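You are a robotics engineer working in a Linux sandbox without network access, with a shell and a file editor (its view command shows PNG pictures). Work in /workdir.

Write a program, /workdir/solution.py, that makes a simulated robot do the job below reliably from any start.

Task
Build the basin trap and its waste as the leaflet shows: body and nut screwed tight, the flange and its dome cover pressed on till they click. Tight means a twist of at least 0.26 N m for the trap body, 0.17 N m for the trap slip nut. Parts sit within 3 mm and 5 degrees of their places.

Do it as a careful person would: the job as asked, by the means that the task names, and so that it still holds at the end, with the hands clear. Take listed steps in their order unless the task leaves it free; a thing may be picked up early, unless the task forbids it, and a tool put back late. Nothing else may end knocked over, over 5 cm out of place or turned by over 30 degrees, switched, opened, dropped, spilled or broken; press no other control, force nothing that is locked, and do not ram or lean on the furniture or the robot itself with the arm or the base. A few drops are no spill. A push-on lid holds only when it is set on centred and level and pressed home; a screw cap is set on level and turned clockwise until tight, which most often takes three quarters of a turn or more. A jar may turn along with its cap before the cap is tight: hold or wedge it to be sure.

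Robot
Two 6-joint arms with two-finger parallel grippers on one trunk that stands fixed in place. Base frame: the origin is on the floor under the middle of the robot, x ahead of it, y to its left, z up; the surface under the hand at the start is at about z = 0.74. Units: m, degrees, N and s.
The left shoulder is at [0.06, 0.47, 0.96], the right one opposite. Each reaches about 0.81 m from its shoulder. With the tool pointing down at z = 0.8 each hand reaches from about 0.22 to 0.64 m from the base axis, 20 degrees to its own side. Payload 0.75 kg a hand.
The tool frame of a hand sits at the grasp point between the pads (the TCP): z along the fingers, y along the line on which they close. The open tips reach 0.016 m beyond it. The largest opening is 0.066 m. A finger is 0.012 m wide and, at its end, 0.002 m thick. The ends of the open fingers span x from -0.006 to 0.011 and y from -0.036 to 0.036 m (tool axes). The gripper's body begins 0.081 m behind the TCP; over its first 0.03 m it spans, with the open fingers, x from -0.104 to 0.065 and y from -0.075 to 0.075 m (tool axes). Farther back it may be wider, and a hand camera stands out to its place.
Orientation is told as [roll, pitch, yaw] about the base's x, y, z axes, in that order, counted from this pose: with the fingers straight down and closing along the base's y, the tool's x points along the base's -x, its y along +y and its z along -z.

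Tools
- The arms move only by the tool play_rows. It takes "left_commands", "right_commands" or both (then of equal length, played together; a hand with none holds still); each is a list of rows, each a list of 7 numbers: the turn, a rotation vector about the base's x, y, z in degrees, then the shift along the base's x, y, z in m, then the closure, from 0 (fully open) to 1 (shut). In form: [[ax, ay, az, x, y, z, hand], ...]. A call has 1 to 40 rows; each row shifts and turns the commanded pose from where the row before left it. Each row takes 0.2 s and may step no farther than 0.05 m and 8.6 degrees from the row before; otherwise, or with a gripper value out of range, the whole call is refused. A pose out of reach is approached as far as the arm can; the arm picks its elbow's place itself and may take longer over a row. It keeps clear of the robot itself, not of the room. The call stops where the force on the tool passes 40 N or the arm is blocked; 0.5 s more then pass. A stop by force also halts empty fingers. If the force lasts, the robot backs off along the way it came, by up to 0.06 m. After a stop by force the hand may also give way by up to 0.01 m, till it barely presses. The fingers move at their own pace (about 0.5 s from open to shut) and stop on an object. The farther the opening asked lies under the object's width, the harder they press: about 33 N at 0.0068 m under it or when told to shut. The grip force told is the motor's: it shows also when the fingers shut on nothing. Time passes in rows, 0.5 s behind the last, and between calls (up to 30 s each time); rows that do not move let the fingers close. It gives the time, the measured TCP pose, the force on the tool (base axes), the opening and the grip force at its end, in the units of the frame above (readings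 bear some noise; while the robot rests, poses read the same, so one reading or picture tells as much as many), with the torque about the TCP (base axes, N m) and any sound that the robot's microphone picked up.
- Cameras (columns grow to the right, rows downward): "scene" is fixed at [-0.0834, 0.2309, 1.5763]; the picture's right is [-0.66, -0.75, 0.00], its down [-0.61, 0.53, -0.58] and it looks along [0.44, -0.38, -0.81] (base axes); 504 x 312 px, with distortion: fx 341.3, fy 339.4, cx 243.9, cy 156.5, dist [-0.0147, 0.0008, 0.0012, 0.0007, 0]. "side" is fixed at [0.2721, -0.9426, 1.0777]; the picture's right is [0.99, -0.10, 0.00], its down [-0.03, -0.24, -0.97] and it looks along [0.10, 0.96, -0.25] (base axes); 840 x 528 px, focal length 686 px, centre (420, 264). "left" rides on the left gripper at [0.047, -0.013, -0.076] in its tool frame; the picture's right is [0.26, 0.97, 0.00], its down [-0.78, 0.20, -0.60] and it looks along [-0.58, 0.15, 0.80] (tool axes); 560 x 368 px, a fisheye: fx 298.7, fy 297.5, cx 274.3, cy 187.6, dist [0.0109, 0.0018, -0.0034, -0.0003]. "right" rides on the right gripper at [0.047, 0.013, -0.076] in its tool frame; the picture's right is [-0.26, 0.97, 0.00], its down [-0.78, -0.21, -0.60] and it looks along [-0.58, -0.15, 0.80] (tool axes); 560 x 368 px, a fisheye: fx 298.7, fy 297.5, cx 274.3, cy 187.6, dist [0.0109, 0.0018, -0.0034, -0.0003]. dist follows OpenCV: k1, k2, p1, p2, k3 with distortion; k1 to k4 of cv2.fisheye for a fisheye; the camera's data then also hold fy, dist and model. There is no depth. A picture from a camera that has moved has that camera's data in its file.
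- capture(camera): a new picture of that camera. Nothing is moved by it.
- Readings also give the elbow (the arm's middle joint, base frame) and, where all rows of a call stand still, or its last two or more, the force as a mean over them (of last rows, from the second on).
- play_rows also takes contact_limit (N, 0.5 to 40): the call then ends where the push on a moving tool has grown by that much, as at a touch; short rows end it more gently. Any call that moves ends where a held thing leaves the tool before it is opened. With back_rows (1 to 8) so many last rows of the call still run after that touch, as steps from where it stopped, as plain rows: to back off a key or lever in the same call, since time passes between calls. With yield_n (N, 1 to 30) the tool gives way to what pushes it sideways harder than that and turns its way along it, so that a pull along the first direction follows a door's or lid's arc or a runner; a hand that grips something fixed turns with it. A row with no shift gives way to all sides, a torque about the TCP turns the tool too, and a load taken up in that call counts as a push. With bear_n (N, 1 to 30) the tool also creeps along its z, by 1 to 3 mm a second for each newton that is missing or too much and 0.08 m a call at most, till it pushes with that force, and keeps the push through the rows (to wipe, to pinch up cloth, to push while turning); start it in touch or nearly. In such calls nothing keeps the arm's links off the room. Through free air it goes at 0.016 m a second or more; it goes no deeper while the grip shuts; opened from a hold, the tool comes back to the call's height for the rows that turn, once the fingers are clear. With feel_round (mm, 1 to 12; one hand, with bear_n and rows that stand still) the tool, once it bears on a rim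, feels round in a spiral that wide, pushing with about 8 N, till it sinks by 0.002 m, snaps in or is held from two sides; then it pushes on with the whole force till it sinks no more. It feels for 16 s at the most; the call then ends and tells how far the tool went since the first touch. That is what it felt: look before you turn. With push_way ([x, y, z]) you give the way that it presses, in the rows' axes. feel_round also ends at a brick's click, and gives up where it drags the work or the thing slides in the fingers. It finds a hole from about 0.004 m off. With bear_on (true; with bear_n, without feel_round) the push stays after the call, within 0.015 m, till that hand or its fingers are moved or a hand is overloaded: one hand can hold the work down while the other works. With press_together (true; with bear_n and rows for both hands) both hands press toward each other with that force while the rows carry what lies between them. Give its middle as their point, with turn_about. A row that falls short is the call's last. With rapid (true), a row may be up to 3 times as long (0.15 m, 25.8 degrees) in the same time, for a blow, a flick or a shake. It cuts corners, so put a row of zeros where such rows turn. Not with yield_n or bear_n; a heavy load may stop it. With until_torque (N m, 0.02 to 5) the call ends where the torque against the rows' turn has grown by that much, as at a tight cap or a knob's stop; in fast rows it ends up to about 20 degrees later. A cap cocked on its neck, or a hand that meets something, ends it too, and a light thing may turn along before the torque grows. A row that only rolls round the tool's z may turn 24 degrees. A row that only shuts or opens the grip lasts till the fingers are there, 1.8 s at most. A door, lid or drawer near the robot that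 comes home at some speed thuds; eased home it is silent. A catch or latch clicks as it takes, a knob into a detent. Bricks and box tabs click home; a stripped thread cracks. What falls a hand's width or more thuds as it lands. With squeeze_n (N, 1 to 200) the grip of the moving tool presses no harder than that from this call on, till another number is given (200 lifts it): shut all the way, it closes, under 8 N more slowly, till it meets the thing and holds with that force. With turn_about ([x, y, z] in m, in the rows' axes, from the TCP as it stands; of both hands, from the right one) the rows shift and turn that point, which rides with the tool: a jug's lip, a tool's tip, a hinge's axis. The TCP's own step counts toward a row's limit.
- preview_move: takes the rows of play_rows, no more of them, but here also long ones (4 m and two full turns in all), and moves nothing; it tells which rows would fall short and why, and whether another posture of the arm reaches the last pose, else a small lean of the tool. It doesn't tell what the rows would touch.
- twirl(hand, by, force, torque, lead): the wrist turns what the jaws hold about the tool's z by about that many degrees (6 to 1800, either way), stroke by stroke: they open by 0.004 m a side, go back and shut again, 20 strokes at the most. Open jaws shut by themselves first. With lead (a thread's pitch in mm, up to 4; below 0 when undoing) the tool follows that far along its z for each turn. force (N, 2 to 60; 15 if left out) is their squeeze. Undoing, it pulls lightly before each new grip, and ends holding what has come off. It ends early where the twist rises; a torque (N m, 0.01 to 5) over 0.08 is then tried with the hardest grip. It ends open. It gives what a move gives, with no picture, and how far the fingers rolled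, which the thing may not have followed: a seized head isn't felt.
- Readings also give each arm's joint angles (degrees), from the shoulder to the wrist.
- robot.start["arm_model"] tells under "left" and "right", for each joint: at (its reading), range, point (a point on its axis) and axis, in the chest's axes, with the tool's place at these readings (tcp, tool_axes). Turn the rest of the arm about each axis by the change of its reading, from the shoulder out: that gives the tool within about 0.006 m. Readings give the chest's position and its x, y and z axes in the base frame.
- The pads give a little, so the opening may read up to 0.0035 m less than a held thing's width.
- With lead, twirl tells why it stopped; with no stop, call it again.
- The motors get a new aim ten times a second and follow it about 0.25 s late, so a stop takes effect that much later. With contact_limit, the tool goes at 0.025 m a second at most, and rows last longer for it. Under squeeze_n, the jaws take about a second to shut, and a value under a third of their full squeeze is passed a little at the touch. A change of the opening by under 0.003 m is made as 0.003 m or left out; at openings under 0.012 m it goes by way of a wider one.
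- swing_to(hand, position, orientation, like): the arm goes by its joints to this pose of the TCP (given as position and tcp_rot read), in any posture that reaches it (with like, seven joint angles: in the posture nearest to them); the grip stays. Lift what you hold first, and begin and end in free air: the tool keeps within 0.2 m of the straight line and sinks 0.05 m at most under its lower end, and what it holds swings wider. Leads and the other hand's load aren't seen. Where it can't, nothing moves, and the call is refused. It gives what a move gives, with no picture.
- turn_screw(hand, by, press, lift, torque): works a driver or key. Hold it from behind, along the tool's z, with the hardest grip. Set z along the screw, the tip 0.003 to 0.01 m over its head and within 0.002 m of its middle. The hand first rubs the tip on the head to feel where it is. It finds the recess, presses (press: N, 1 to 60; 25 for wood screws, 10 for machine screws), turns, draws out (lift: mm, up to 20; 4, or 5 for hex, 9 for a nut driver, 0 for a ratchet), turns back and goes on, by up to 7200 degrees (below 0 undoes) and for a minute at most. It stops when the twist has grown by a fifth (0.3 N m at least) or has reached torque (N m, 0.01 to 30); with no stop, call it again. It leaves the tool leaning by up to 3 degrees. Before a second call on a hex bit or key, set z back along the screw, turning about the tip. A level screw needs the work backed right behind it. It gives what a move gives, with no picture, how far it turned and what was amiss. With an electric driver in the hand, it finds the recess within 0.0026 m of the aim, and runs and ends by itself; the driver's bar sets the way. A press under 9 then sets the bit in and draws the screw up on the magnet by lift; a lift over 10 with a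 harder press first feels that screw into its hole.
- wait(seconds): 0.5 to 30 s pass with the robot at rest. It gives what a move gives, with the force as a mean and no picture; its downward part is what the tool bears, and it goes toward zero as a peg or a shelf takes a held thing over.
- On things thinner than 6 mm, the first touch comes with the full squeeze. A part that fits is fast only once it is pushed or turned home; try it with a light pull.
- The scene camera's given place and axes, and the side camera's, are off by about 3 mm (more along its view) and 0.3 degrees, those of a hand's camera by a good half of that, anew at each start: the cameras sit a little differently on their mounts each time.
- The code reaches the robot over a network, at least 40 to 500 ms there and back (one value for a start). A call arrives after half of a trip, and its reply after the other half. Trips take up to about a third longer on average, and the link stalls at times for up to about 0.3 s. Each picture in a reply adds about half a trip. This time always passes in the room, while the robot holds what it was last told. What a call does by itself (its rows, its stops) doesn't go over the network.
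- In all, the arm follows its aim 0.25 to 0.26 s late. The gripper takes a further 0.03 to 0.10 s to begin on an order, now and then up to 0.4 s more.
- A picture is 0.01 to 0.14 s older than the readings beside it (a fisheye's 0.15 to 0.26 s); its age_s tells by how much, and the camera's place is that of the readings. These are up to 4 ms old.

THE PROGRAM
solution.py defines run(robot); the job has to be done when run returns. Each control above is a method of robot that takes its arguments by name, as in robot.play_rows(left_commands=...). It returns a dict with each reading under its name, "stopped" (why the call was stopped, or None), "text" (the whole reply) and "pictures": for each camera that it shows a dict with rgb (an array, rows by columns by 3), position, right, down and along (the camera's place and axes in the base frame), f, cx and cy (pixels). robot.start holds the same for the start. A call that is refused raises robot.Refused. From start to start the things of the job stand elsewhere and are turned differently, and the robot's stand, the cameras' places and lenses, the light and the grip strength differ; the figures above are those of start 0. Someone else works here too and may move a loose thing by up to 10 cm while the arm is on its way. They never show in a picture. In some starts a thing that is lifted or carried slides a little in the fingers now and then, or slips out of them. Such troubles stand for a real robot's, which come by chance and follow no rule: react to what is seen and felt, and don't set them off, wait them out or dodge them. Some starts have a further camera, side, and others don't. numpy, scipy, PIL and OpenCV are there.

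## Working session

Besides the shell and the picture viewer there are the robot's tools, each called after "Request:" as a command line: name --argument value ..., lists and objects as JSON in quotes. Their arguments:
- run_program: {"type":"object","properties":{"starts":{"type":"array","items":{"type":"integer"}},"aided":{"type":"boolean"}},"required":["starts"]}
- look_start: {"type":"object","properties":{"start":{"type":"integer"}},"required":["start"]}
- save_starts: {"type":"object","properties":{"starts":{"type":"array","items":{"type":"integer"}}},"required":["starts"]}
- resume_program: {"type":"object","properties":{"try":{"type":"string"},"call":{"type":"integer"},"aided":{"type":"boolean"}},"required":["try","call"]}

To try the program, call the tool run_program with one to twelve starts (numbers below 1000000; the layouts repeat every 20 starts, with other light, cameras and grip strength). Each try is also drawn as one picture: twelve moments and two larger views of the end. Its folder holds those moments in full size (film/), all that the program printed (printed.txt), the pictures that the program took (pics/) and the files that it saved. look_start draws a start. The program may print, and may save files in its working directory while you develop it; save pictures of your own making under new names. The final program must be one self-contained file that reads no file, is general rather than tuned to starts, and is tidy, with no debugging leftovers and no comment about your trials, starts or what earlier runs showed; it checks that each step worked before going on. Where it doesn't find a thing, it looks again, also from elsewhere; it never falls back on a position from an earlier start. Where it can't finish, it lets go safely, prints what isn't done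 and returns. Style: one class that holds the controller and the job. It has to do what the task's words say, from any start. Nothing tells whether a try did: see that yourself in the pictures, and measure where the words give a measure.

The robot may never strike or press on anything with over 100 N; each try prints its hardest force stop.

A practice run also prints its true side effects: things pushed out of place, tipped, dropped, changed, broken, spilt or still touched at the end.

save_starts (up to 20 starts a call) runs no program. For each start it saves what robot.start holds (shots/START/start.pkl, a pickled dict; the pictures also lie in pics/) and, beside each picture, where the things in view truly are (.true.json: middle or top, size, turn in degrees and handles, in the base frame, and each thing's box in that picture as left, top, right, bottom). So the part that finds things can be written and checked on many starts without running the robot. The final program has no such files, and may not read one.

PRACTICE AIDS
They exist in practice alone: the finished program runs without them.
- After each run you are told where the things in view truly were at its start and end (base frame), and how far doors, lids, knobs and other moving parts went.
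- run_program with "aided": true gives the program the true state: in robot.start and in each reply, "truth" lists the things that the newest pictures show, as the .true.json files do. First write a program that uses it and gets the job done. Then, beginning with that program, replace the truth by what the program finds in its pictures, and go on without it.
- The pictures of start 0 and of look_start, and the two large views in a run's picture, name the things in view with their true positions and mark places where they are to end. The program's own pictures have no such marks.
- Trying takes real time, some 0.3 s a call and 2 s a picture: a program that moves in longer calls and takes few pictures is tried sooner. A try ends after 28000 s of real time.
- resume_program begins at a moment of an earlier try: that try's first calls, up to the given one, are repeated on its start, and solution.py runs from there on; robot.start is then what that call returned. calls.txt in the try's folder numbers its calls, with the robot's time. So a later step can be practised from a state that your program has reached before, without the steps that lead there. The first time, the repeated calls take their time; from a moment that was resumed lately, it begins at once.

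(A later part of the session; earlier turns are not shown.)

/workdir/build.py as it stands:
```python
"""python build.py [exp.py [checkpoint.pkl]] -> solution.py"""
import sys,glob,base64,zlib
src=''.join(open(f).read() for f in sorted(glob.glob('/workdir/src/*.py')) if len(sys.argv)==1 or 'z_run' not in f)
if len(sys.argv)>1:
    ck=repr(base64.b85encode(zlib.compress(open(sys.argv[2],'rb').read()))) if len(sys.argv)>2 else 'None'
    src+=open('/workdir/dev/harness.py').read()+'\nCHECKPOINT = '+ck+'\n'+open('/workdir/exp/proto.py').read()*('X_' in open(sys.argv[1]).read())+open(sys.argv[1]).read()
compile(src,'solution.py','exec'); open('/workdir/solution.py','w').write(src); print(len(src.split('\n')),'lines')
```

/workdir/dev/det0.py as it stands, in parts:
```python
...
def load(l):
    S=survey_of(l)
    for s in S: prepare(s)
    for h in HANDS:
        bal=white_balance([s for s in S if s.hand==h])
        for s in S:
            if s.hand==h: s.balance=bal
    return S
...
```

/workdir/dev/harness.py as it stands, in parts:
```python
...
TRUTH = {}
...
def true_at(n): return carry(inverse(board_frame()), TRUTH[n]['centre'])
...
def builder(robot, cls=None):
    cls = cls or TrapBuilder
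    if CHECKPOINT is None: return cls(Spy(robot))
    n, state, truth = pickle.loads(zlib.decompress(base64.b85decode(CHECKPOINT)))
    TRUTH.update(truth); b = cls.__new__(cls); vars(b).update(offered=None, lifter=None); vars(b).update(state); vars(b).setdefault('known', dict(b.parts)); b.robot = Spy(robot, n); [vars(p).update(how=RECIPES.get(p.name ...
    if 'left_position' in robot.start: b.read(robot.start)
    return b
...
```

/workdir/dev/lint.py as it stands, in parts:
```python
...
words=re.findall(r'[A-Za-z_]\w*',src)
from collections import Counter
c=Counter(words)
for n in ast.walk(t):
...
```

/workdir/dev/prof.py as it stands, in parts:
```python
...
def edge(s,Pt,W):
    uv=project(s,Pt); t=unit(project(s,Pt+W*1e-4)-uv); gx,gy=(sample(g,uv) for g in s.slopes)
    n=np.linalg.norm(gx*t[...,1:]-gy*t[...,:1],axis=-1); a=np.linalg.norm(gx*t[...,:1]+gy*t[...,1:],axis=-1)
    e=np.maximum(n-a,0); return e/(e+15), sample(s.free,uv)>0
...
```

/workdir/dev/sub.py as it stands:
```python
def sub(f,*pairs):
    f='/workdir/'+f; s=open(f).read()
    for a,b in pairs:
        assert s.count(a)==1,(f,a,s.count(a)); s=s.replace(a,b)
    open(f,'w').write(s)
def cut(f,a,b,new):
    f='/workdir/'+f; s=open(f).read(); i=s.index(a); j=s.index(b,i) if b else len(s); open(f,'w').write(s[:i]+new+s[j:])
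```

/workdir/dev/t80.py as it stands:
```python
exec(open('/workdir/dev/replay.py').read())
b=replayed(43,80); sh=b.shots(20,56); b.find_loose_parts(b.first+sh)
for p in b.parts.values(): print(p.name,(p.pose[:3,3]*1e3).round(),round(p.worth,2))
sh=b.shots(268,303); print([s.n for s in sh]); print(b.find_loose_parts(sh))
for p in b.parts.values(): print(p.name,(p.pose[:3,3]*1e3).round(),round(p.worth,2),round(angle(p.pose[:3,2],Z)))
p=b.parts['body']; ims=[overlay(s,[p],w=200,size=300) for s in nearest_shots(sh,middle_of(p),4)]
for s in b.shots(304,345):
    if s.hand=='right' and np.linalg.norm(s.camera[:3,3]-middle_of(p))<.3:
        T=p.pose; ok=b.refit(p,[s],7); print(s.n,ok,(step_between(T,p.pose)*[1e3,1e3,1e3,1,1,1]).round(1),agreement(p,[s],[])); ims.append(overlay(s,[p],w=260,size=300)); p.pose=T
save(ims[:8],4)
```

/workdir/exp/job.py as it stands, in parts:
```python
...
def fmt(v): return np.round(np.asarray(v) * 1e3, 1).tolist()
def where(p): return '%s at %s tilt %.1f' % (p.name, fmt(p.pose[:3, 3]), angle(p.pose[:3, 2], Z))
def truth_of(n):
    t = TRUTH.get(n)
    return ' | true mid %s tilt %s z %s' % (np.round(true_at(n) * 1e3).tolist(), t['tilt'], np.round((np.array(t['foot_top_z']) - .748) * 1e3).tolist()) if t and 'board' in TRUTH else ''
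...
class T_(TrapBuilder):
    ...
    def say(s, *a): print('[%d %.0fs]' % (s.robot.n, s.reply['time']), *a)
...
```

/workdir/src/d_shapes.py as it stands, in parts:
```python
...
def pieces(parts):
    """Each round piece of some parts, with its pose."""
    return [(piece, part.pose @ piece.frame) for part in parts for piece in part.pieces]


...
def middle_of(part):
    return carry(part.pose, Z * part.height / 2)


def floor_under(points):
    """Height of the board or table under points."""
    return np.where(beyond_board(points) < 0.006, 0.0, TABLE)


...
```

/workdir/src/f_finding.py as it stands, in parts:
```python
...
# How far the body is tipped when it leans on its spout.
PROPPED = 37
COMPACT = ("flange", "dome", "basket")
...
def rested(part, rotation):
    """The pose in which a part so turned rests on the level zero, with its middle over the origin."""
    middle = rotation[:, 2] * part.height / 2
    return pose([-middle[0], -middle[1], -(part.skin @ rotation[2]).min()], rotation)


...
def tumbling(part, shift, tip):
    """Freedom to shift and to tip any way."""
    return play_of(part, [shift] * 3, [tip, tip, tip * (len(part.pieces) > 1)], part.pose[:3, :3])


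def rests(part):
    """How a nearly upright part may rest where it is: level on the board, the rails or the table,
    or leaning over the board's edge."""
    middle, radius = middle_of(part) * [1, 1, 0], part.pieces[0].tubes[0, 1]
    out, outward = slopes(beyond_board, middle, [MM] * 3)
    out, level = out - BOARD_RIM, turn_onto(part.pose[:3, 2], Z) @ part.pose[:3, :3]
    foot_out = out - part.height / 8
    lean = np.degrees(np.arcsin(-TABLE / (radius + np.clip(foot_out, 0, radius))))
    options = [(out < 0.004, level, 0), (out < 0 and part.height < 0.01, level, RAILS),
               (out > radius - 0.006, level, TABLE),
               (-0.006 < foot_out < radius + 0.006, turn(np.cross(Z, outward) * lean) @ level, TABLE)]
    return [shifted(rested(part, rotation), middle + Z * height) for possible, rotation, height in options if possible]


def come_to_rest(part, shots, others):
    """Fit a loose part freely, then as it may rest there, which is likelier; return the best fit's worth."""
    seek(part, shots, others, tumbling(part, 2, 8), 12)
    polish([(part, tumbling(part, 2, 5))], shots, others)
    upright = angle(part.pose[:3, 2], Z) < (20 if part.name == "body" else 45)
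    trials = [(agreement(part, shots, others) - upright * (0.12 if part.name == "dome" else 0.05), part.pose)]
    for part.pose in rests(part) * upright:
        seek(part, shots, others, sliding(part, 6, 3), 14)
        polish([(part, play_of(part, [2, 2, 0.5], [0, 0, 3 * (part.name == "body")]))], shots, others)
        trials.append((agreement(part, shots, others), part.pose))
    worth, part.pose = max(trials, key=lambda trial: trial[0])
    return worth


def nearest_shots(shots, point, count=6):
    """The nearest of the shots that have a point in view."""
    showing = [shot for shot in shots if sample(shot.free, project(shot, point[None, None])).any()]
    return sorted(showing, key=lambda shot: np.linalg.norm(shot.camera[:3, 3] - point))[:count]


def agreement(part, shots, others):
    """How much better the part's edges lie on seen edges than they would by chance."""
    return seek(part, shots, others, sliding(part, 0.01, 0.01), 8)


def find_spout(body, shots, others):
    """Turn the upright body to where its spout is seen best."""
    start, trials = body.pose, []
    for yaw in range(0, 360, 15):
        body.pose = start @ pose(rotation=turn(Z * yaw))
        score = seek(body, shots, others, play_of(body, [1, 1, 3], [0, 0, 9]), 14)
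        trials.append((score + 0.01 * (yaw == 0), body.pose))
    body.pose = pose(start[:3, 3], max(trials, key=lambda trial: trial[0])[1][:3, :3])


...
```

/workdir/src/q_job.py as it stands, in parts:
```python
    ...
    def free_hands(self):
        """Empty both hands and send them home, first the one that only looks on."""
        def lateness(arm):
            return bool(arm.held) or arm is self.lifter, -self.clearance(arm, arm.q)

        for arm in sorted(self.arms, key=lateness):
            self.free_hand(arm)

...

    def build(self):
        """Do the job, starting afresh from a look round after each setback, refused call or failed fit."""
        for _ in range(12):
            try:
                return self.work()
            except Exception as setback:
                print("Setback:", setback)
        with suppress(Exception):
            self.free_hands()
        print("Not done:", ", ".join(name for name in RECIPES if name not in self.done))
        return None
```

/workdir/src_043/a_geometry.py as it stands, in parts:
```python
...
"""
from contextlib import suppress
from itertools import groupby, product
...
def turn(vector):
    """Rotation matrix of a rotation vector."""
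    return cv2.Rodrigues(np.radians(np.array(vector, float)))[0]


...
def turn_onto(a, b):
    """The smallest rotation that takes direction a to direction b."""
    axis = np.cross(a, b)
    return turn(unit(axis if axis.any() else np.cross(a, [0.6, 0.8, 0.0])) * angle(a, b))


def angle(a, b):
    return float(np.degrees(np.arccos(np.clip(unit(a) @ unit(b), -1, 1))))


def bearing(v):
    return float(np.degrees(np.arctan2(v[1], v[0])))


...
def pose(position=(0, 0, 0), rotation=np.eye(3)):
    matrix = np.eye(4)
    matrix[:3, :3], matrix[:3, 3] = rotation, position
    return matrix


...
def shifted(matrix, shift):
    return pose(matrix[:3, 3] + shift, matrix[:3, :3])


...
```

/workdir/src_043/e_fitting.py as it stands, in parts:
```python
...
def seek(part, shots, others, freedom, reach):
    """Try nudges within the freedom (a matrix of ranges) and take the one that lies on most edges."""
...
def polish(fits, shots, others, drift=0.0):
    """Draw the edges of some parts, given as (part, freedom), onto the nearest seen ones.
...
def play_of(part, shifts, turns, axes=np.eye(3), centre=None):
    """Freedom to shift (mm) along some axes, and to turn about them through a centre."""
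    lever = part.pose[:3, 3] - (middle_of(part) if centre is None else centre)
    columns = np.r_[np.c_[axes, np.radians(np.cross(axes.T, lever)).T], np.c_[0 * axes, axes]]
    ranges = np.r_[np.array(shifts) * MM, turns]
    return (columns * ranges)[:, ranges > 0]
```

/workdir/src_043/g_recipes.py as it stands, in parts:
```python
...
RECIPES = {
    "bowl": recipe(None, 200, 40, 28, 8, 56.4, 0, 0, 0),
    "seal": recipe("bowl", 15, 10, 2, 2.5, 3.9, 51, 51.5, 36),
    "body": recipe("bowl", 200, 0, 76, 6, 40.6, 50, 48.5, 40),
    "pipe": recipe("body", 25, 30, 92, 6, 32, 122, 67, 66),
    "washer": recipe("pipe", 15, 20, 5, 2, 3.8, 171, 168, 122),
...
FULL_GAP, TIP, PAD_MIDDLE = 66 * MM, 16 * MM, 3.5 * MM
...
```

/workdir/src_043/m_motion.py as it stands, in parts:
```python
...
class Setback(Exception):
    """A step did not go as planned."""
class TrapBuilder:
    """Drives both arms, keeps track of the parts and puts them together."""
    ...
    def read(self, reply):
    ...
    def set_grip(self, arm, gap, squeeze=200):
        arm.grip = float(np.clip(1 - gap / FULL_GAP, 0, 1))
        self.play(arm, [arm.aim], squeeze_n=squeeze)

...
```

View /workdir/v/a.png

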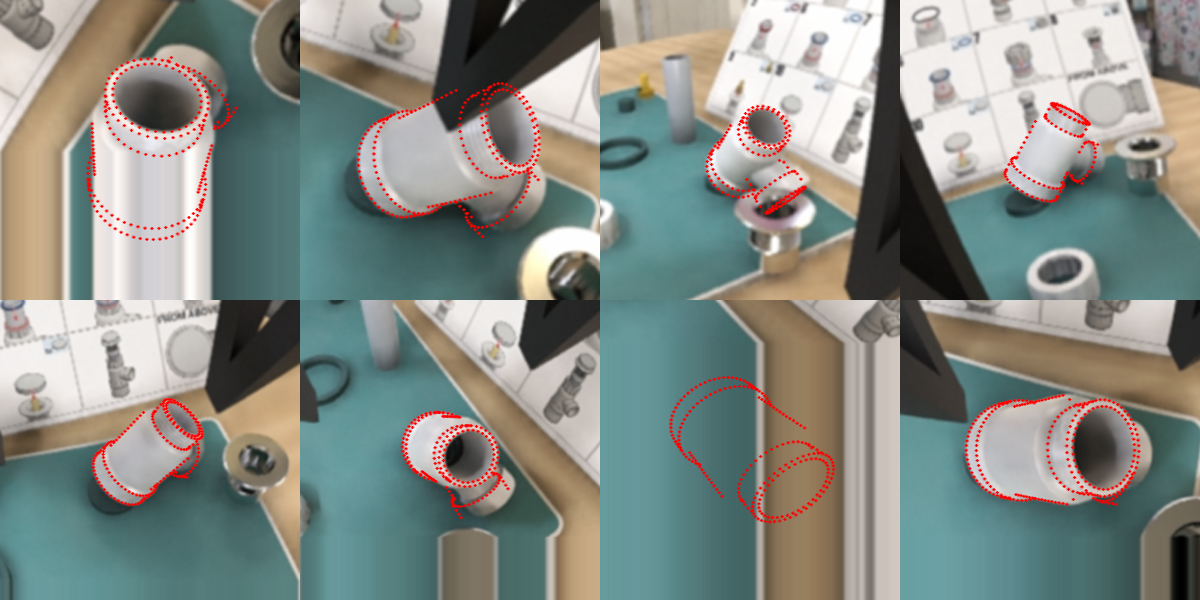

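```bash
cd /workdir && cat > dev/e1.py <<'E'
exec(open('/workdir/dev/sub.py').read())
sub('src/f_finding.py',
('''    """How a nearly upright part may rest where it is: level on the board, the rails or the table,
    or leaning over the board's edge."""
    middle, radius = middle_of(part) * [1, 1, 0], part.pieces[0].tubes[0, 1]
''','''    """How a part that is not lying may rest where it is: level on the board, the rails or the table,
    leaning over the board's edge, or propped on its spout."""
    middle, radius, axis = middle_of(part) * [1, 1, 0], part.pieces[0].tubes[0, 1], part.pose[:3, 2]
    if len(part.pieces) > 1 and 25 < angle(axis, Z) < 60:
        return [shifted(rested(part, turn(Z * bearing(axis)) @ turn(Y * PROPPED)), middle + Z * floor_under(middle))]
    if angle(axis, Z) > 45:
        return []
'''),
('''turn_onto(part.pose[:3, 2], Z) @ part.pose[:3, :3]
    foot_out''','''turn_onto(axis, Z) @ part.pose[:3, :3]
    foot_out'''),
('''    upright = angle(part.pose[:3, 2], Z) < (20 if part.name == "body" else 45)
    trials = [(agreement(part, shots, others) - upright * (0.12 if part.name == "dome" else 0.05), part.pose)]
    for part.pose in rests(part) * upright:
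''','''    options = rests(part)
    trials = [(agreement(part, shots, others) - bool(options) * (0.12 if part.name == "dome" else 0.05), part.pose)]
    for part.pose in options:
'''))
sub('dev/t80.py',("p=b.parts['body']; ims","p=b.parts['body']; T=p.pose; near=nearest_shots(sh,middle_of(p))\nfor k in range(3): polish([(p,tumbling(p,2,5))],near,[]); print('free',angle(p.pose[:3,2],Z),p.pose[:3,3]*1e3,p.pose[2,:3],agreement(p,near,[]))\np.pose=T; ims"))
E
python dev/e1.py; OMP_NUM_THREADS=1 python dev/t80.py | tail -12
```

```text
dome [ -27. -311.   -8.] 0.23 0
body [ 100. -144.   18.] 0.28 37
bowl [-111.   61.    0.] 0.35 0
nut [ -51. -143.    0.] 0.37 0
free 38.55345200767668 [  99.96 -143.62   18.57] [-0.62 -0.    0.78] 0.17802836000919342
free 39.394161248141124 [  99.92 -143.52   18.75] [-0.63 -0.    0.77] 0.18387047946453094
free 39.65067260302608 [  99.89 -143.48   18.79] [-0.64 -0.    0.77] 0.18378813564777374
313 True [-0.9 -0.5  1.4  0.5 -0.2 -0.1] 0.15855935215950012
315 True [-1.1  1.1  0.9 -0.2  0.   0. ] 0.07796205580234528
319 False [0. 0. 0. 0. 0. 0.] -1.0
324 True [-0.3  0.4  0.8  0.5  0.1  0. ] 0.11836603283882141
327 True [-0.3  0.2  0.9  0.4 -0.  -0. ] 0.11779092252254486
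```

View /workdir/v/a.png

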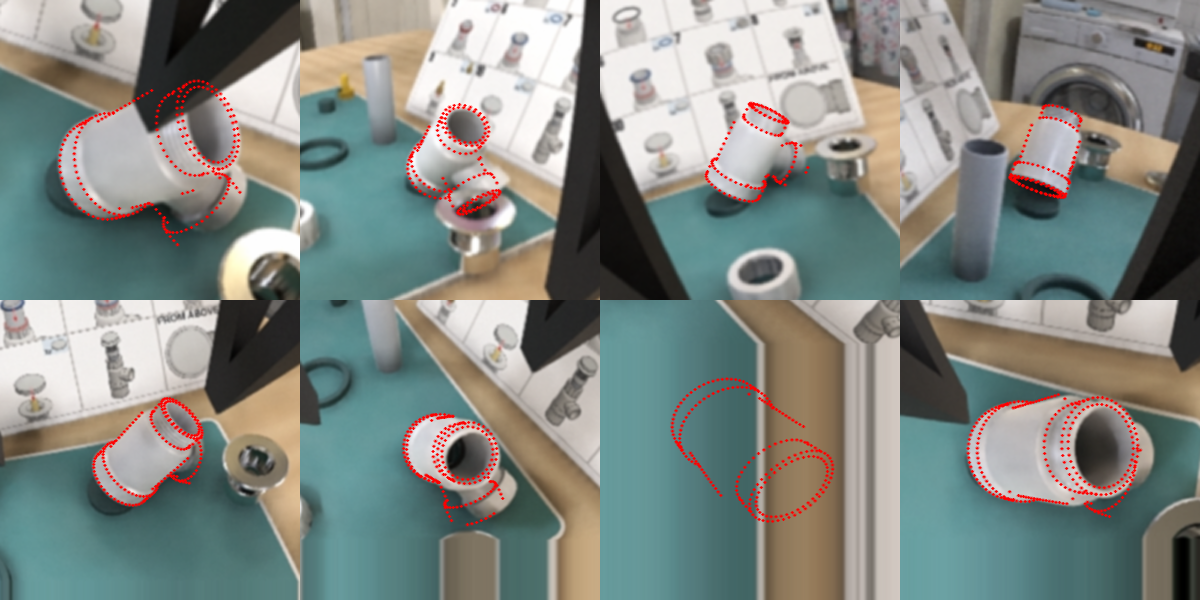

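```bash
cd /workdir && cat > dev/e1.py <<'E'
exec(open('/workdir/dev/sub.py').read())
sub('src/f_finding.py',
('''    """How a part that is not lying may rest where it is: level on the board, the rails or the table,
    leaning over the board's edge, or propped on its spout."""
    middle, radius, axis = middle_of(part) * [1, 1, 0], part.pieces[0].tubes[0, 1], part.pose[:3, 2]
    if len(part.pieces) > 1 and 25 < angle(axis, Z) < 60:
        return [shifted(rested(part, turn(Z * bearing(axis)) @ turn(Y * PROPPED)), middle + Z * floor_under(middle))]
    if angle(axis, Z) > 45:
        return []
''','''    """How a nearly upright part may rest where it is: level on the board, the rails or the table,
    or leaning over the board's edge."""
    middle, radius = middle_of(part) * [1, 1, 0], part.pieces[0].tubes[0, 1]
'''),
('''turn_onto(axis, Z) @ part.pose[:3, :3]
    foot_out''','''turn_onto(part.pose[:3, 2], Z) @ part.pose[:3, :3]
    foot_out'''),
('''    seek(part, shots, others, tumbling(part, 2, 8), 12)
    polish([(part, tumbling(part, 2, 5))], shots, others)
    options = rests(part)
    trials = [(agreement(part, shots, others) - bool(options) * (0.12 if part.name == "dome" else 0.05), part.pose)]
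    for part.pose in options:
''','''    seek(part, shots, others, tumbling(part, 2, 8), 12)
    propped = part.name == "body" and abs(angle(part.pose[:3, 2], Z) - PROPPED) < 17
    if propped:
        find_spout(part, shots, others)
    polish([(part, tumbling(part, 2, 5))], shots, others)
    upright = angle(part.pose[:3, 2], Z) < 45 and not propped
    trials = [(agreement(part, shots, others) - upright * (0.12 if part.name == "dome" else 0.05), part.pose)]
    for part.pose in rests(part) * upright:
'''),
('''    """Turn the upright body to where its spout is seen best."""''','''    """Turn the body about its axis to where its spout is seen best."""'''),
('''play_of(body, [1, 1, 3], [0, 0, 9]), 14)''','''play_of(body, [1, 1, 3], [0, 0, 9], start[:3, :3]), 14)'''),
('PROPPED = 37','PROPPED = 38'))
E
python dev/e1.py; OMP_NUM_THREADS=1 python dev/t80.py | tail -12
```

```text
dome [ -27. -311.   -8.] 0.23 0
body [ 100. -143.   19.] 0.34 40
bowl [-111.   61.    0.] 0.35 0
nut [ -51. -143.    0.] 0.37 0
free 40.00708654962696 [  99.82 -143.36   18.84] [-0.61  0.2   0.77] 0.2074493020772934
free 40.02326026775936 [  99.82 -143.35   18.85] [-0.61  0.2   0.77] 0.20718920230865479
free 40.02409435136912 [  99.82 -143.35   18.85] [-0.61  0.2   0.77] 0.20715853571891785
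313 True [ 0.1 -0.1 -0.6  0.1 -0.  -0. ] 0.2264484018087387
315 True [-0.4 -0.1 -0.1  0.  -0.2  0. ] 0.1751101016998291
319 False [0. 0. 0. 0. 0. 0.] -1.0
324 True [-0.2 -0.2  0.2  0.  -0.2 -0.1] 0.1974450945854187
327 True [-0.3 -0.2  0.4 -0.  -0.2 -0.1] 0.2253355085849762
```

View /workdir/v/a.png

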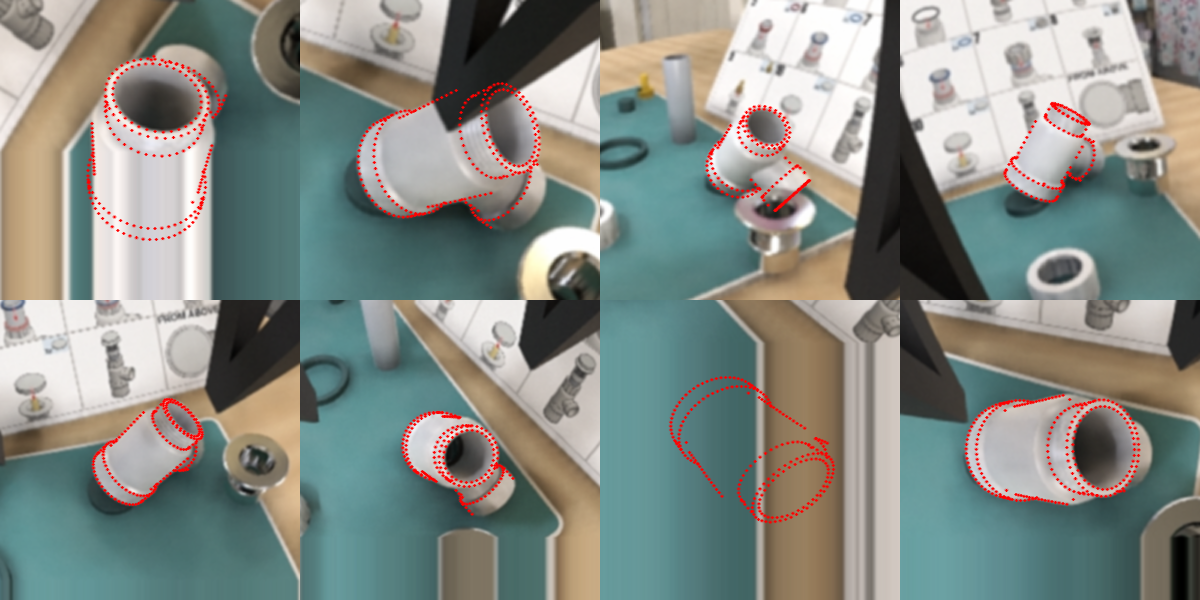

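```bash
cd /workdir && cat > dev/e1.py <<'E'
exec(open('/workdir/dev/sub.py').read())
cut('src/q_job.py','    def build(self):',None,'''    def build(self):
        """Do the job, starting afresh from a look round after each setback, refused call or failed fit."""
        setbacks = Counter()
        while setbacks[self.step] < 8:
            try:
                return self.work()
            except Exception as setback:
                print("Setback:", setback)
                setbacks[self.step] += 1
        with suppress(Exception):
            self.free_hands()
        print("Not done:", ", ".join(name for name in RECIPES if name not in self.done))
        return None
''')
sub('src/a_geometry.py',('from contextlib','from collections import Counter\nfrom contextlib'))
E
python dev/e1.py
sed '/^MAX_SETBACKS/,$d' exp/job.py > exp/drop.py; cat >> exp/drop.py <<'E'
MAX_SETBACKS = 99
class X(T_):
    def arrange(s):
        s.dice = np.random.default_rng(int(1e6 * abs(sum(s.robot.start['left_ft_force']) + sum(s.robot.start['left_position']) + sum(s.robot.start['right_position']))))
        s.drops = {n: int(s.dice.integers(0, 7)) for n in RECIPES if s.dice.random() < DROP_SHARE.get(n, .6)}; print('drops', s.drops); s.fails = Counter()
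    def steer(s, arm, path, free=True, push=np.zeros(3)):
        p = arm.held
        if p and free and p.name in s.drops and p.name == s.step and p not in s.stack:
            if s.drops[p.name] < len(path):
                k = s.drops.pop(p.name); T_.steer(s, arm, path[:k + 1])
                s.say('DROP', where(p)); arm.grip = float(np.clip(1 - (p.how.width + .012) / FULL_GAP, 0, 1)); T_.steer(s, arm, (path[k + 1:k + 3] or [arm.q])); s.set_grip(arm, 0)
                raise Setback('dropped on purpose')
            s.drops[p.name] -= len(path)
        T_.steer(s, arm, path, free, push)
    def take_stock(s, *a):
        TrapBuilder.take_stock(s, *a)
        for n in RECIPES:
            p = s.parts.get(n)
            if n in s.done or n not in TRUTH: continue
            if p is None: s.say('stock MISSING', n, truth_of(n)); continue
            bad = np.linalg.norm(middle_of(p) - true_at(n)) > (.018 if n == 'body' else .008) or abs(angle(p.pose[:3, 2], Z) - TRUTH[n]['tilt']) > 12
            if bad or n == s.step: s.say('stock', 'WRONG' * int(bad), where(p), 'mid', fmt(middle_of(p)), 'worth %.2f' % getattr(p, 'worth', 0), truth_of(n))
    def work(s):
        s.fails[s.step] += 1
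        if s.fails[s.step] > 4: raise KeyboardInterrupt('stuck at %s' % s.step)
        return T_.work(s)
DROP_SHARE = {}
def experiment(robot):
    b = builder(robot, X); b.setbacks = -1; b.resumed = CHECKPOINT is not None and not getattr(b, 'from_work', 0)
    if CHECKPOINT is None: b.arrange()
    b.fails = Counter(); b.build()
    print(' ' * 2000); b.say('finished', len(b.done), 'setbacks', b.setbacks)
E
sed -i "s/p.name == s.step and p not in s.stack:/p.name == s.step and not any(p is o for o in s.stack):/" exp/drop.py
python build.py exp/drop.py; grep -n "X_" exp/drop.py | head -3
```

```text
2373 lines
97:        if s.setbacks > MAX_SETBACKS: raise KeyboardInterrupt('too many setbacks')
104:MAX_SETBACKS = 99
```

Request:
run_program --starts '[100,104,105,106,108,112,114,117]' --aided true

```text
start 100: the program ran to its end; ended at 0 s after 0 calls; force stops 0; side effects: none; picture: runs/045_start100/film.png
truly, at the start (base frame, m): trap bowl middle [0.298, -0.126, 0.773], turned -74.0 degrees; large trap seal middle [0.319, 0.054, 0.757], turned -91.0 degrees; trap inlet pipe middle [0.5, -0.082, 0.8], turned 155.0 degrees; trap cone washer middle [0.386, 0.153, 0.758], turned -91.0 degrees; trap slip ring middle [0.306, 0.155, 0.756], turned -91.0 degrees; hair catcher basket middle [0.533, 0.115, 0.767], turned -171.0 degrees; trap body middle [0.484, -0.222, 0.789], turned -91.0 degrees; trap slip nut middle [0.294, -0.03, 0.76], turned -161.0 degrees; basin waste flange middle [0.452, -0.327, 0.771], turned -118.0 degrees; waste dome cover middle [0.359, -0.381, 0.747], turned -157.0 degrees; teal work board middle [0.392, -0.072, 0.753], turned -91.0 degrees; basin trap leaflet middle [0.686, -0.196, 0.873], turned -87.0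 degrees; carousel mirror middle [0.429, -0.43, 0.566], turned -90.0 degrees
truly, at the end (base frame, m): trap bowl middle [0.298, -0.126, 0.773], turned -74.0 degrees; large trap seal middle [0.319, 0.054, 0.757], turned -91.0 degrees; trap inlet pipe middle [0.5, -0.082, 0.8], turned 155.0 degrees; trap cone washer middle [0.386, 0.153, 0.758], turned -91.0 degrees; trap slip ring middle [0.306, 0.155, 0.756], turned -91.0 degrees; hair catcher basket middle [0.533, 0.115, 0.767], turned -171.0 degrees; trap body middle [0.484, -0.222, 0.789], turned -91.0 degrees; trap slip nut middle [0.294, -0.03, 0.76], turned -161.0 degrees; basin waste flange middle [0.452, -0.327, 0.771], turned -118.0 degrees; waste dome cover middle [0.359, -0.381, 0.747], turned -157.0 degrees; teal work board middle [0.392, -0.072, 0.753], turned -91.0 degrees; basin trap leaflet middle [0.686, -0.196, 0.873], turned -87.0 degrees; carousel mirror middle [0.429, -0.43, 0.566], turned -90.0 degrees
^^^^^^^^^^^^^^^^^^^^^^^^^^^^^^^^^^^^^^^
  File "solution.py", line 163, in sharpened
    slope = jacobian(hand, q) * weights[:, None]
            ~~~~~~~~^^^^^^^^^
  File "solution.py", line 156, in jacobian
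    tool = forward(hand, q)
  File "solution.py", line 120, in forward
    wrist = forearm @ turn(X * side * q[3]) @ turn(Y * q[4]) @ turn(X * side * q[5])
                           ~~^~~~~~
TypeError: unsupported operand type(s) for *: 'type' and 'int'

                                                                                                                                                                                                                                                                                                                                                                                                                                                                                                                                                                                                                                                                                                                                                                                                                                                                                                                                                                                                                                                                                                                                                                                                                                                                                                                                                                                                                                                                                                                                                                                                                                                                                                                                                                                                                                                                                                                                                                            

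                           ~~^~~~~~
TypeError: unsupported operand type(s) for *: 'type' and 'int'

cpu 0.0 MB 138 calls 1 pictures 0

start 104: the program ran to its end; ended at 0 s after 0 calls; force stops 0; side effects: none; picture: runs/045_start104/film.png
truly, at the start (base frame, m): trap bowl middle [0.435, -0.005, 0.773], turned 169.0 degrees; large trap seal middle [0.375, 0.194, 0.757], turned -91.0 degrees; trap inlet pipe middle [0.526, 0.186, 0.8], turned -90.0 degrees; trap cone washer middle [0.441, 0.294, 0.758], turned -91.0 degrees; trap slip ring middle [0.361, 0.295, 0.756], turned -91.0 degrees; hair catcher basket middle [0.586, 0.221, 0.767], turned 56.0 degrees; trap body middle [0.542, -0.08, 0.789], turned -91.0 degrees; trap slip nut middle [0.358, 0.027, 0.76], turned -11.0 degrees; basin waste flange middle [0.459, -0.237, 0.764], turned -168.0 degrees; waste dome cover middle [0.349, -0.185, 0.755], turned 176.0 degrees; teal work board middle [0.448, 0.069, 0.753], turned -91.0 degrees
truly, at the end (base frame, m): trap bowl middle [0.435, -0.005, 0.773], turned 169.0 degrees; large trap seal middle [0.375, 0.194, 0.757], turned -91.0 degrees; trap inlet pipe middle [0.526, 0.186, 0.8], turned -90.0 degrees; trap cone washer middle [0.441, 0.294, 0.758], turned -91.0 degrees; trap slip ring middle [0.361, 0.295, 0.756], turned -91.0 degrees; hair catcher basket middle [0.586, 0.221, 0.767], turned 56.0 degrees; trap body middle [0.542, -0.08, 0.789], turned -91.0 degrees; trap slip nut middle [0.358, 0.027, 0.76], turned -11.0 degrees; basin waste flange middle [0.459, -0.237, 0.764], turned -168.0 degrees; waste dome cover middle [0.349, -0.185, 0.755], turned 176.0 degrees; teal work board middle [0.448, 0.069, 0.753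], turned -91.0 degrees
^^^^^^^^^^^^^^^^^^^^^^^^^^^^^^^^^^^^^^^
  File "solution.py", line 163, in sharpened
    slope = jacobian(hand, q) * weights[:, None]
            ~~~~~~~~^^^^^^^^^
  File "solution.py", line 156, in jacobian
    tool = forward(hand, q)
  File "solution.py", line 120, in forward
    wrist = forearm @ turn(X * side * q[3]) @ turn(Y * q[4]) @ turn(X * side * q[5])
                           ~~^~~~~~
TypeError: unsupported operand type(s) for *: 'type' and 'int'

                                                                                                                                                                                                                                                                                                                                                                                                                                                                                                                                                                                                                                                                                                                                                                                                                                                                                                                                                                                                                                                                                                                                                                                                                                                                                                                                                                                                                                                                                                                                                                                                                                                                                                                                                                                                                                                                                                                                                                            

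                           ~~^~~~~~
TypeError: unsupported operand type(s) for *: 'type' and 'int'

cpu 0.0 MB 138 calls 1 pictures 0

start 105: the program ran to its end; ended at 0 s after 0 calls; force stops 0; side effects: none; picture: runs/045_start105/film.png
truly, at the start (base frame, m): trap bowl middle [0.337, 0.112, 0.773], turned -30.0 degrees; large trap seal middle [0.32, 0.211, 0.757], turned -91.0 degrees; trap inlet pipe middle [0.542, 0.125, 0.8], turned 81.0 degrees; trap cone washer middle [0.387, 0.311, 0.758], turned -91.0 degrees; trap slip ring middle [0.307, 0.312, 0.756], turned -91.0 degrees; hair catcher basket middle [0.458, 0.16, 0.767], turned 24.0 degrees; trap body middle [0.485, -0.064, 0.789], turned -91.0 degrees; trap slip nut middle [0.388, -0.008, 0.76], turned 89.0 degrees; basin waste flange middle [0.417, -0.221, 0.764], turned 44.0 degrees; waste dome cover middle [0.405, -0.111, 0.755], turned 176.0 degrees; teal work board middle [0.393, 0.086, 0.753], turned -91.0 degrees; basin trap leaflet middle [0.694, 0.024, 0.873], turned -90.0 degrees
truly, at the end (base frame, m): trap bowl middle [0.337, 0.112, 0.773], turned -30.0 degrees; large trap seal middle [0.32, 0.211, 0.757], turned -91.0 degrees; trap inlet pipe middle [0.542, 0.125, 0.8], turned 81.0 degrees; trap cone washer middle [0.387, 0.311, 0.758], turned -91.0 degrees; trap slip ring middle [0.307, 0.312, 0.756], turned -91.0 degrees; hair catcher basket middle [0.458, 0.16, 0.767], turned 24.0 degrees; trap body middle [0.485, -0.064, 0.789], turned -91.0 degrees; trap slip nut middle [0.388, -0.008, 0.76], turned 89.0 degrees; basin waste flange middle [0.417, -0.221, 0.764], turned 44.0 degrees; waste dome cover middle [0.405, -0.111, 0.755], turned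 176.0 degrees; teal work board middle [0.393, 0.086, 0.753], turned -91.0 degrees; basin trap leaflet middle [0.694, 0.024, 0.873], turned -90.0 degrees
^^^^^^^^^^^^^^^^^^^^^^^^^^^^^^^^^^^^^^^
  File "solution.py", line 163, in sharpened
    slope = jacobian(hand, q) * weights[:, None]
            ~~~~~~~~^^^^^^^^^
  File "solution.py", line 156, in jacobian
    tool = forward(hand, q)
  File "solution.py", line 120, in forward
    wrist = forearm @ turn(X * side * q[3]) @ turn(Y * q[4]) @ turn(X * side * q[5])
                           ~~^~~~~~
TypeError: unsupported operand type(s) for *: 'type' and 'int'

                                                                                                                                                                                                                                                                                                                                                                                                                                                                                                                                                                                                                                                                                                                                                                                                                                                                                                                                                                                                                                                                                                                                                                                                                                                                                                                                                                                                                                                                                                                                                                                                                                                                                                                                                                                                                                                      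                                                                                                                      

                           ~~^~~~~~
TypeError: unsupported operand type(s) for *: 'type' and 'int'

cpu 0.0 MB 138 calls 1 pictures 0

start 106: the program ran to its end; ended at 0 s after 0 calls; force stops 0; side effects: none; picture: runs/045_start106/film.png
truly, at the start (base frame, m): trap bowl middle [0.378, -0.153, 0.773], turned 179.0 degrees; large trap seal middle [0.397, 0.094, 0.757], turned -88.0 degrees; trap inlet pipe middle [0.558, 0.22, 0.8], turned -107.0 degrees; trap cone washer middle [0.459, 0.185, 0.758], turned -88.0 degrees; trap slip ring middle [0.379, 0.183, 0.756], turned -88.0 degrees; hair catcher basket middle [0.619, 0.158, 0.767], turned 38.0 degrees; trap body middle [0.55, -0.101, 0.774], turned 39.0 degrees; trap slip nut middle [0.354, -0.074, 0.76], turned -60.0 degrees; basin waste flange middle [0.507, -0.211, 0.771], turned 133.0 degrees; waste dome cover middle [0.403, -0.284, 0.755], turned -173.0 degrees; teal work board middle [0.476, -0.039, 0.753], turned -88.0 degrees
truly, at the end (base frame, m): trap bowl middle [0.378, -0.153, 0.773], turned 179.0 degrees; large trap seal middle [0.397, 0.094, 0.757], turned -88.0 degrees; trap inlet pipe middle [0.558, 0.22, 0.8], turned -107.0 degrees; trap cone washer middle [0.459, 0.185, 0.758], turned -88.0 degrees; trap slip ring middle [0.379, 0.183, 0.756], turned -88.0 degrees; hair catcher basket middle [0.619, 0.158, 0.767], turned 38.0 degrees; trap body middle [0.55, -0.101, 0.774], turned 39.0 degrees; trap slip nut middle [0.354, -0.074, 0.76], turned -60.0 degrees; basin waste flange middle [0.507, -0.211, 0.771], turned 133.0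 degrees; waste dome cover middle [0.403, -0.284, 0.755], turned -173.0 degrees; teal work board middle [0.476, -0.039, 0.753], turned -88.0 degrees
^^^^^^^^^^^^^^^^^^^^^^^^^^^^^^^^^^^^^^^
  File "solution.py", line 163, in sharpened
    slope = jacobian(hand, q) * weights[:, None]
            ~~~~~~~~^^^^^^^^^
  File "solution.py", line 156, in jacobian
    tool = forward(hand, q)
  File "solution.py", line 120, in forward
    wrist = forearm @ turn(X * side * q[3]) @ turn(Y * q[4]) @ turn(X * side * q[5])
                           ~~^~~~~~
TypeError: unsupported operand type(s) for *: 'type' and 'int'

                                                                                                                                                                                                                                                                                                                                                                                                                                                                                                                                                                                                                                                                                                                                                                                                                                                                                                                                                                                                                                                                                                                                                                                                                                                                                                                                                                                                                                                                                                                                                                                                                                                                                                                                                                                                                                                           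                                                                                                                 

                           ~~^~~~~~
TypeError: unsupported operand type(s) for *: 'type' and 'int'

cpu 0.0 MB 138 calls 1 pictures 0

start 108: the program ran to its end; ended at 0 s after 0 calls; force stops 0; side effects: none; picture: runs/045_start108/film.png
truly, at the start (base frame, m): trap bowl middle [0.311, 0.003, 0.773], turned 151.0 degrees; large trap seal middle [0.319, 0.095, 0.757], turned -90.0 degrees; trap inlet pipe middle [0.474, 0.271, 0.792], turned 159.0 degrees; trap cone washer middle [0.384, 0.185, 0.758], turned -90.0 degrees; trap slip ring middle [0.304, 0.185, 0.756], turned -90.0 degrees; hair catcher basket middle [0.53, 0.241, 0.762], turned -37.0 degrees; trap body middle [0.497, -0.046, 0.775], turned -50.0 degrees; trap slip nut middle [0.251, -0.13, 0.76], turned -180.0 degrees; basin waste flange middle [0.467, -0.304, 0.771], turned 171.0 degrees; waste dome cover middle [0.329, -0.292, 0.755], turned 175.0 degrees; teal work board middle [0.394, -0.04, 0.753], turned -90.0 degrees
truly, at the end (base frame, m): trap bowl middle [0.311, 0.003, 0.773], turned 151.0 degrees; large trap seal middle [0.319, 0.095, 0.757], turned -90.0 degrees; trap inlet pipe middle [0.474, 0.271, 0.792], turned 159.0 degrees; trap cone washer middle [0.384, 0.185, 0.758], turned -90.0 degrees; trap slip ring middle [0.304, 0.185, 0.756], turned -90.0 degrees; hair catcher basket middle [0.53, 0.241, 0.762], turned -37.0 degrees; trap body middle [0.497, -0.046, 0.775], turned -50.0 degrees; trap slip nut middle [0.251, -0.13, 0.76], turned -180.0 degrees; basin waste flange middle [0.467, -0.304, 0.771], turned 171.0 degrees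; waste dome cover middle [0.329, -0.292, 0.755], turned 175.0 degrees; teal work board middle [0.394, -0.04, 0.753], turned -90.0 degrees
^^^^^^^^^^^^^^^^^^^^^^^^^^^^^^^^^^^^^^^
  File "solution.py", line 163, in sharpened
    slope = jacobian(hand, q) * weights[:, None]
            ~~~~~~~~^^^^^^^^^
  File "solution.py", line 156, in jacobian
    tool = forward(hand, q)
  File "solution.py", line 120, in forward
    wrist = forearm @ turn(X * side * q[3]) @ turn(Y * q[4]) @ turn(X * side * q[5])
                           ~~^~~~~~
TypeError: unsupported operand type(s) for *: 'type' and 'int'

                                                                                                                                                                                                                                                                                                                                                                                                                                                                                                                                                                                                                                                                                                                                                                                                                                                                                                                                                                                                                                                                                                                                                                                                                                                                                                                                                                                                                                                                                                                                                                                                                                                                                                                                                                                                                                                                     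                                                                                                       

                           ~~^~~~~~
TypeError: unsupported operand type(s) for *: 'type' and 'int'

cpu 0.0 MB 138 calls 1 pictures 0

start 112: the program ran to its end; ended at 0 s after 0 calls; force stops 0; side effects: none; picture: runs/045_start112/film.png
truly, at the start (base frame, m): trap bowl middle [0.33, -0.096, 0.773], turned -105.0 degrees; large trap seal middle [0.319, -0.004, 0.757], turned -90.0 degrees; trap inlet pipe middle [0.445, 0.174, 0.792], turned -24.0 degrees; trap cone washer middle [0.384, 0.085, 0.758], turned -90.0 degrees; trap slip ring middle [0.304, 0.085, 0.756], turned -90.0 degrees; hair catcher basket middle [0.45, 0.062, 0.767], turned 89.0 degrees; trap body middle [0.501, -0.077, 0.774], turned -123.0 degrees; trap slip nut middle [0.29, -0.191, 0.76], turned 142.0 degrees; basin waste flange middle [0.291, -0.454, 0.763], turned -67.0 degrees; waste dome cover middle [0.493, -0.423, 0.752], turned 85.0 degrees; teal work board middle [0.394, -0.14, 0.753], turned -90.0 degrees; basin trap leaflet middle [0.695, -0.204, 0.873], turned -92.0 degrees
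truly, at the end (base frame, m): trap bowl middle [0.33, -0.096, 0.773], turned -105.0 degrees; large trap seal middle [0.319, -0.004, 0.757], turned -90.0 degrees; trap inlet pipe middle [0.445, 0.174, 0.792], turned -24.0 degrees; trap cone washer middle [0.384, 0.085, 0.758], turned -90.0 degrees; trap slip ring middle [0.304, 0.085, 0.756], turned -90.0 degrees; hair catcher basket middle [0.45, 0.062, 0.767], turned 89.0 degrees; trap body middle [0.501, -0.077, 0.774], turned -123.0 degrees; trap slip nut middle [0.29, -0.191, 0.76], turned 142.0 degrees; basin waste flange middle [0.291, -0.454, 0.763], turned -67.0 degrees; waste dome cover middle [0.493, -0.423, 0.752], turned 85.0 degrees; teal work board middle [0.394, -0.14, 0.753], turned -90.0 degrees; basin trap leaflet middle [0.695, -0.204, 0.873], turned -92.0 degrees
^^^^^^^^^^^^^^^^^^^^^^^^^^^^^^^^^^^^^^^
  File "solution.py", line 163, in sharpened
    slope = jacobian(hand, q) * weights[:, None]
            ~~~~~~~~^^^^^^^^^
  File "solution.py", line 156, in jacobian
    tool = forward(hand, q)
  File "solution.py", line 120, in forward
    wrist = forearm @ turn(X * side * q[3]) @ turn(Y * q[4]) @ turn(X * side * q[5])
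                           ~~^~~~~~
TypeError: unsupported operand type(s) for *: 'type' and 'int'

                                                                                                                                                                                                                                                                                                                                                                                                                                                                                                                                                                                                                                                                                                                                                                                                                                                                                                                                                                                                                                                                                                                                                                                                                                                                                                                                                                                                                                                                                                                                                                                                                                                                                                                                                                                                                                                                                                                                                                            

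                           ~~^~~~~~
TypeError: unsupported operand type(s) for *: 'type' and 'int'

cpu 0.0 MB 138 calls 1 pictures 0

start 114: the program ran to its end; ended at 0 s after 0 calls; force stops 0; side effects: none; picture: runs/045_start114/film.png
truly, at the start (base frame, m): trap bowl middle [0.506, -0.176, 0.773], turned -70.0 degrees; large trap seal middle [0.419, 0.084, 0.757], turned -90.0 degrees; trap inlet pipe middle [0.628, 0.187, 0.8], turned -62.0 degrees; trap cone washer middle [0.484, 0.185, 0.758], turned -90.0 degrees; trap slip ring middle [0.404, 0.185, 0.756], turned -90.0 degrees; hair catcher basket middle [0.562, 0.062, 0.767], turned 27.0 degrees; trap body middle [0.589, -0.188, 0.789], turned -90.0 degrees; trap slip nut middle [0.419, -0.095, 0.76], turned 121.0 degrees; basin waste flange middle [0.555, -0.338, 0.763], turned -164.0 degrees; waste dome cover middle [0.375, -0.317, 0.753], turned 146.0 degrees; teal work board middle [0.494, -0.04, 0.753], turned -90.0 degrees
truly, at the end (base frame, m): trap bowl middle [0.506, -0.176, 0.773], turned -70.0 degrees; large trap seal middle [0.419, 0.084, 0.757], turned -90.0 degrees; trap inlet pipe middle [0.628, 0.187, 0.8], turned -62.0 degrees; trap cone washer middle [0.484, 0.185, 0.758], turned -90.0 degrees; trap slip ring middle [0.404, 0.185, 0.756], turned -90.0 degrees; hair catcher basket middle [0.562, 0.062, 0.767], turned 27.0 degrees; trap body middle [0.589, -0.188, 0.789], turned -90.0 degrees; trap slip nut middle [0.419, -0.095, 0.76], turned 121.0 degrees; basin waste flange middle [0.555, -0.338, 0.763], turned -164.0 degrees; waste dome cover middle [0.375, -0.317, 0.753], turned 146.0 degrees; teal work board middle [0.494, -0.04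, 0.753], turned -90.0 degrees
^^^^^^^^^^^^^^^^^^^^^^^^^^^^^^^^^^^^^^^
  File "solution.py", line 163, in sharpened
    slope = jacobian(hand, q) * weights[:, None]
            ~~~~~~~~^^^^^^^^^
  File "solution.py", line 156, in jacobian
    tool = forward(hand, q)
  File "solution.py", line 120, in forward
    wrist = forearm @ turn(X * side * q[3]) @ turn(Y * q[4]) @ turn(X * side * q[5])
                           ~~^~~~~~
TypeError: unsupported operand type(s) for *: 'type' and 'int'

                                                                                                                                                                                                                                                                                                                                                                                                                                                                                                                                                                                                                                                                                                                                                                                                                                                                                                                                                                                                                                                                                                                                                                                                                                                                                                                                                                                                                                                                                                                                                                                                                                                                                                                                                                                                                                                                                                                                                                            

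                           ~~^~~~~~
TypeError: unsupported operand type(s) for *: 'type' and 'int'

cpu 0.0 MB 138 calls 1 pictures 0

start 117: the program ran to its end; ended at 0 s after 0 calls; force stops 0; side effects: none; picture: runs/045_start117/film.png
truly, at the start (base frame, m): trap bowl middle [0.313, -0.017, 0.773], turned 70.0 degrees; large trap seal middle [0.369, 0.145, 0.757], turned -90.0 degrees; trap inlet pipe middle [0.57, 0.336, 0.792], turned -9.0 degrees; trap cone washer middle [0.434, 0.235, 0.758], turned -90.0 degrees; trap slip ring middle [0.354, 0.235, 0.756], turned -90.0 degrees; hair catcher basket middle [0.542, 0.272, 0.767], turned -45.0 degrees; trap body middle [0.562, 0.028, 0.774], turned -24.0 degrees; trap slip nut middle [0.381, -0.101, 0.76], turned -54.0 degrees; basin waste flange middle [0.443, -0.245, 0.771], turned 47.0 degrees; waste dome cover middle [0.332, -0.299, 0.747], turned 168.0 degrees; teal work board middle [0.444, 0.01, 0.753], turned -90.0 degrees
truly, at the end (base frame, m): trap bowl middle [0.313, -0.017, 0.773], turned 70.0 degrees; large trap seal middle [0.369, 0.145, 0.757], turned -90.0 degrees; trap inlet pipe middle [0.57, 0.336, 0.792], turned -9.0 degrees; trap cone washer middle [0.434, 0.235, 0.758], turned -90.0 degrees; trap slip ring middle [0.354, 0.235, 0.756], turned -90.0 degrees; hair catcher basket middle [0.542, 0.272, 0.767], turned -45.0 degrees; trap body middle [0.562, 0.028, 0.774], turned -24.0 degrees; trap slip nut middle [0.381, -0.101, 0.76], turned -54.0 degrees; basin waste flange middle [0.443, -0.245, 0.771], turned 47.0 degrees; waste dome cover middle [0.332, -0.299, 0.747], turned 168.0 degrees; teal work board middle [0.444, 0.01, 0.753],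 turned -90.0 degrees
^^^^^^^^^^^^^^^^^^^^^^^^^^^^^^^^^^^^^^^
  File "solution.py", line 163, in sharpened
    slope = jacobian(hand, q) * weights[:, None]
            ~~~~~~~~^^^^^^^^^
  File "solution.py", line 156, in jacobian
    tool = forward(hand, q)
  File "solution.py", line 120, in forward
    wrist = forearm @ turn(X * side * q[3]) @ turn(Y * q[4]) @ turn(X * side * q[5])
                           ~~^~~~~~
TypeError: unsupported operand type(s) for *: 'type' and 'int'

                                                                                                                                                                                                                                                                                                                                                                                                                                                                                                                                                                                                                                                                                                                                                                                                                                                                                                                                                                                                                                                                                                                                                                                                                                                                                                                                                                                                                                                                                                                                                                                                                                                                                                                                                                                                                                                                                                                                                                            

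                           ~~^~~~~~
TypeError: unsupported operand type(s) for *: 'type' and 'int'

cpu 0.0 MB 138 calls 1 pictures 0
```

```bash
cd /workdir && sed -i 's/^class X(T_)/class Dropper(T_)/; s/builder(robot, X)/builder(robot, Dropper)/' exp/drop.py && python build.py exp/drop.py && rm -rf runs/045_start* && python - <<'E'
import pickle,types
g={}; exec(open('/workdir/solution.py').read(),g)
r=types.SimpleNamespace(start=pickle.load(open('/workdir/shots/80/start.pkl','rb')))
b=g['builder'](r,g['Dropper']); b.arrange()
E
```

```text
2373 lines
drops {'bowl': 5, 'body': 1, 'pipe': 4, 'washer': 2, 'ring': 5, 'flange': 5, 'dome': 5}
```

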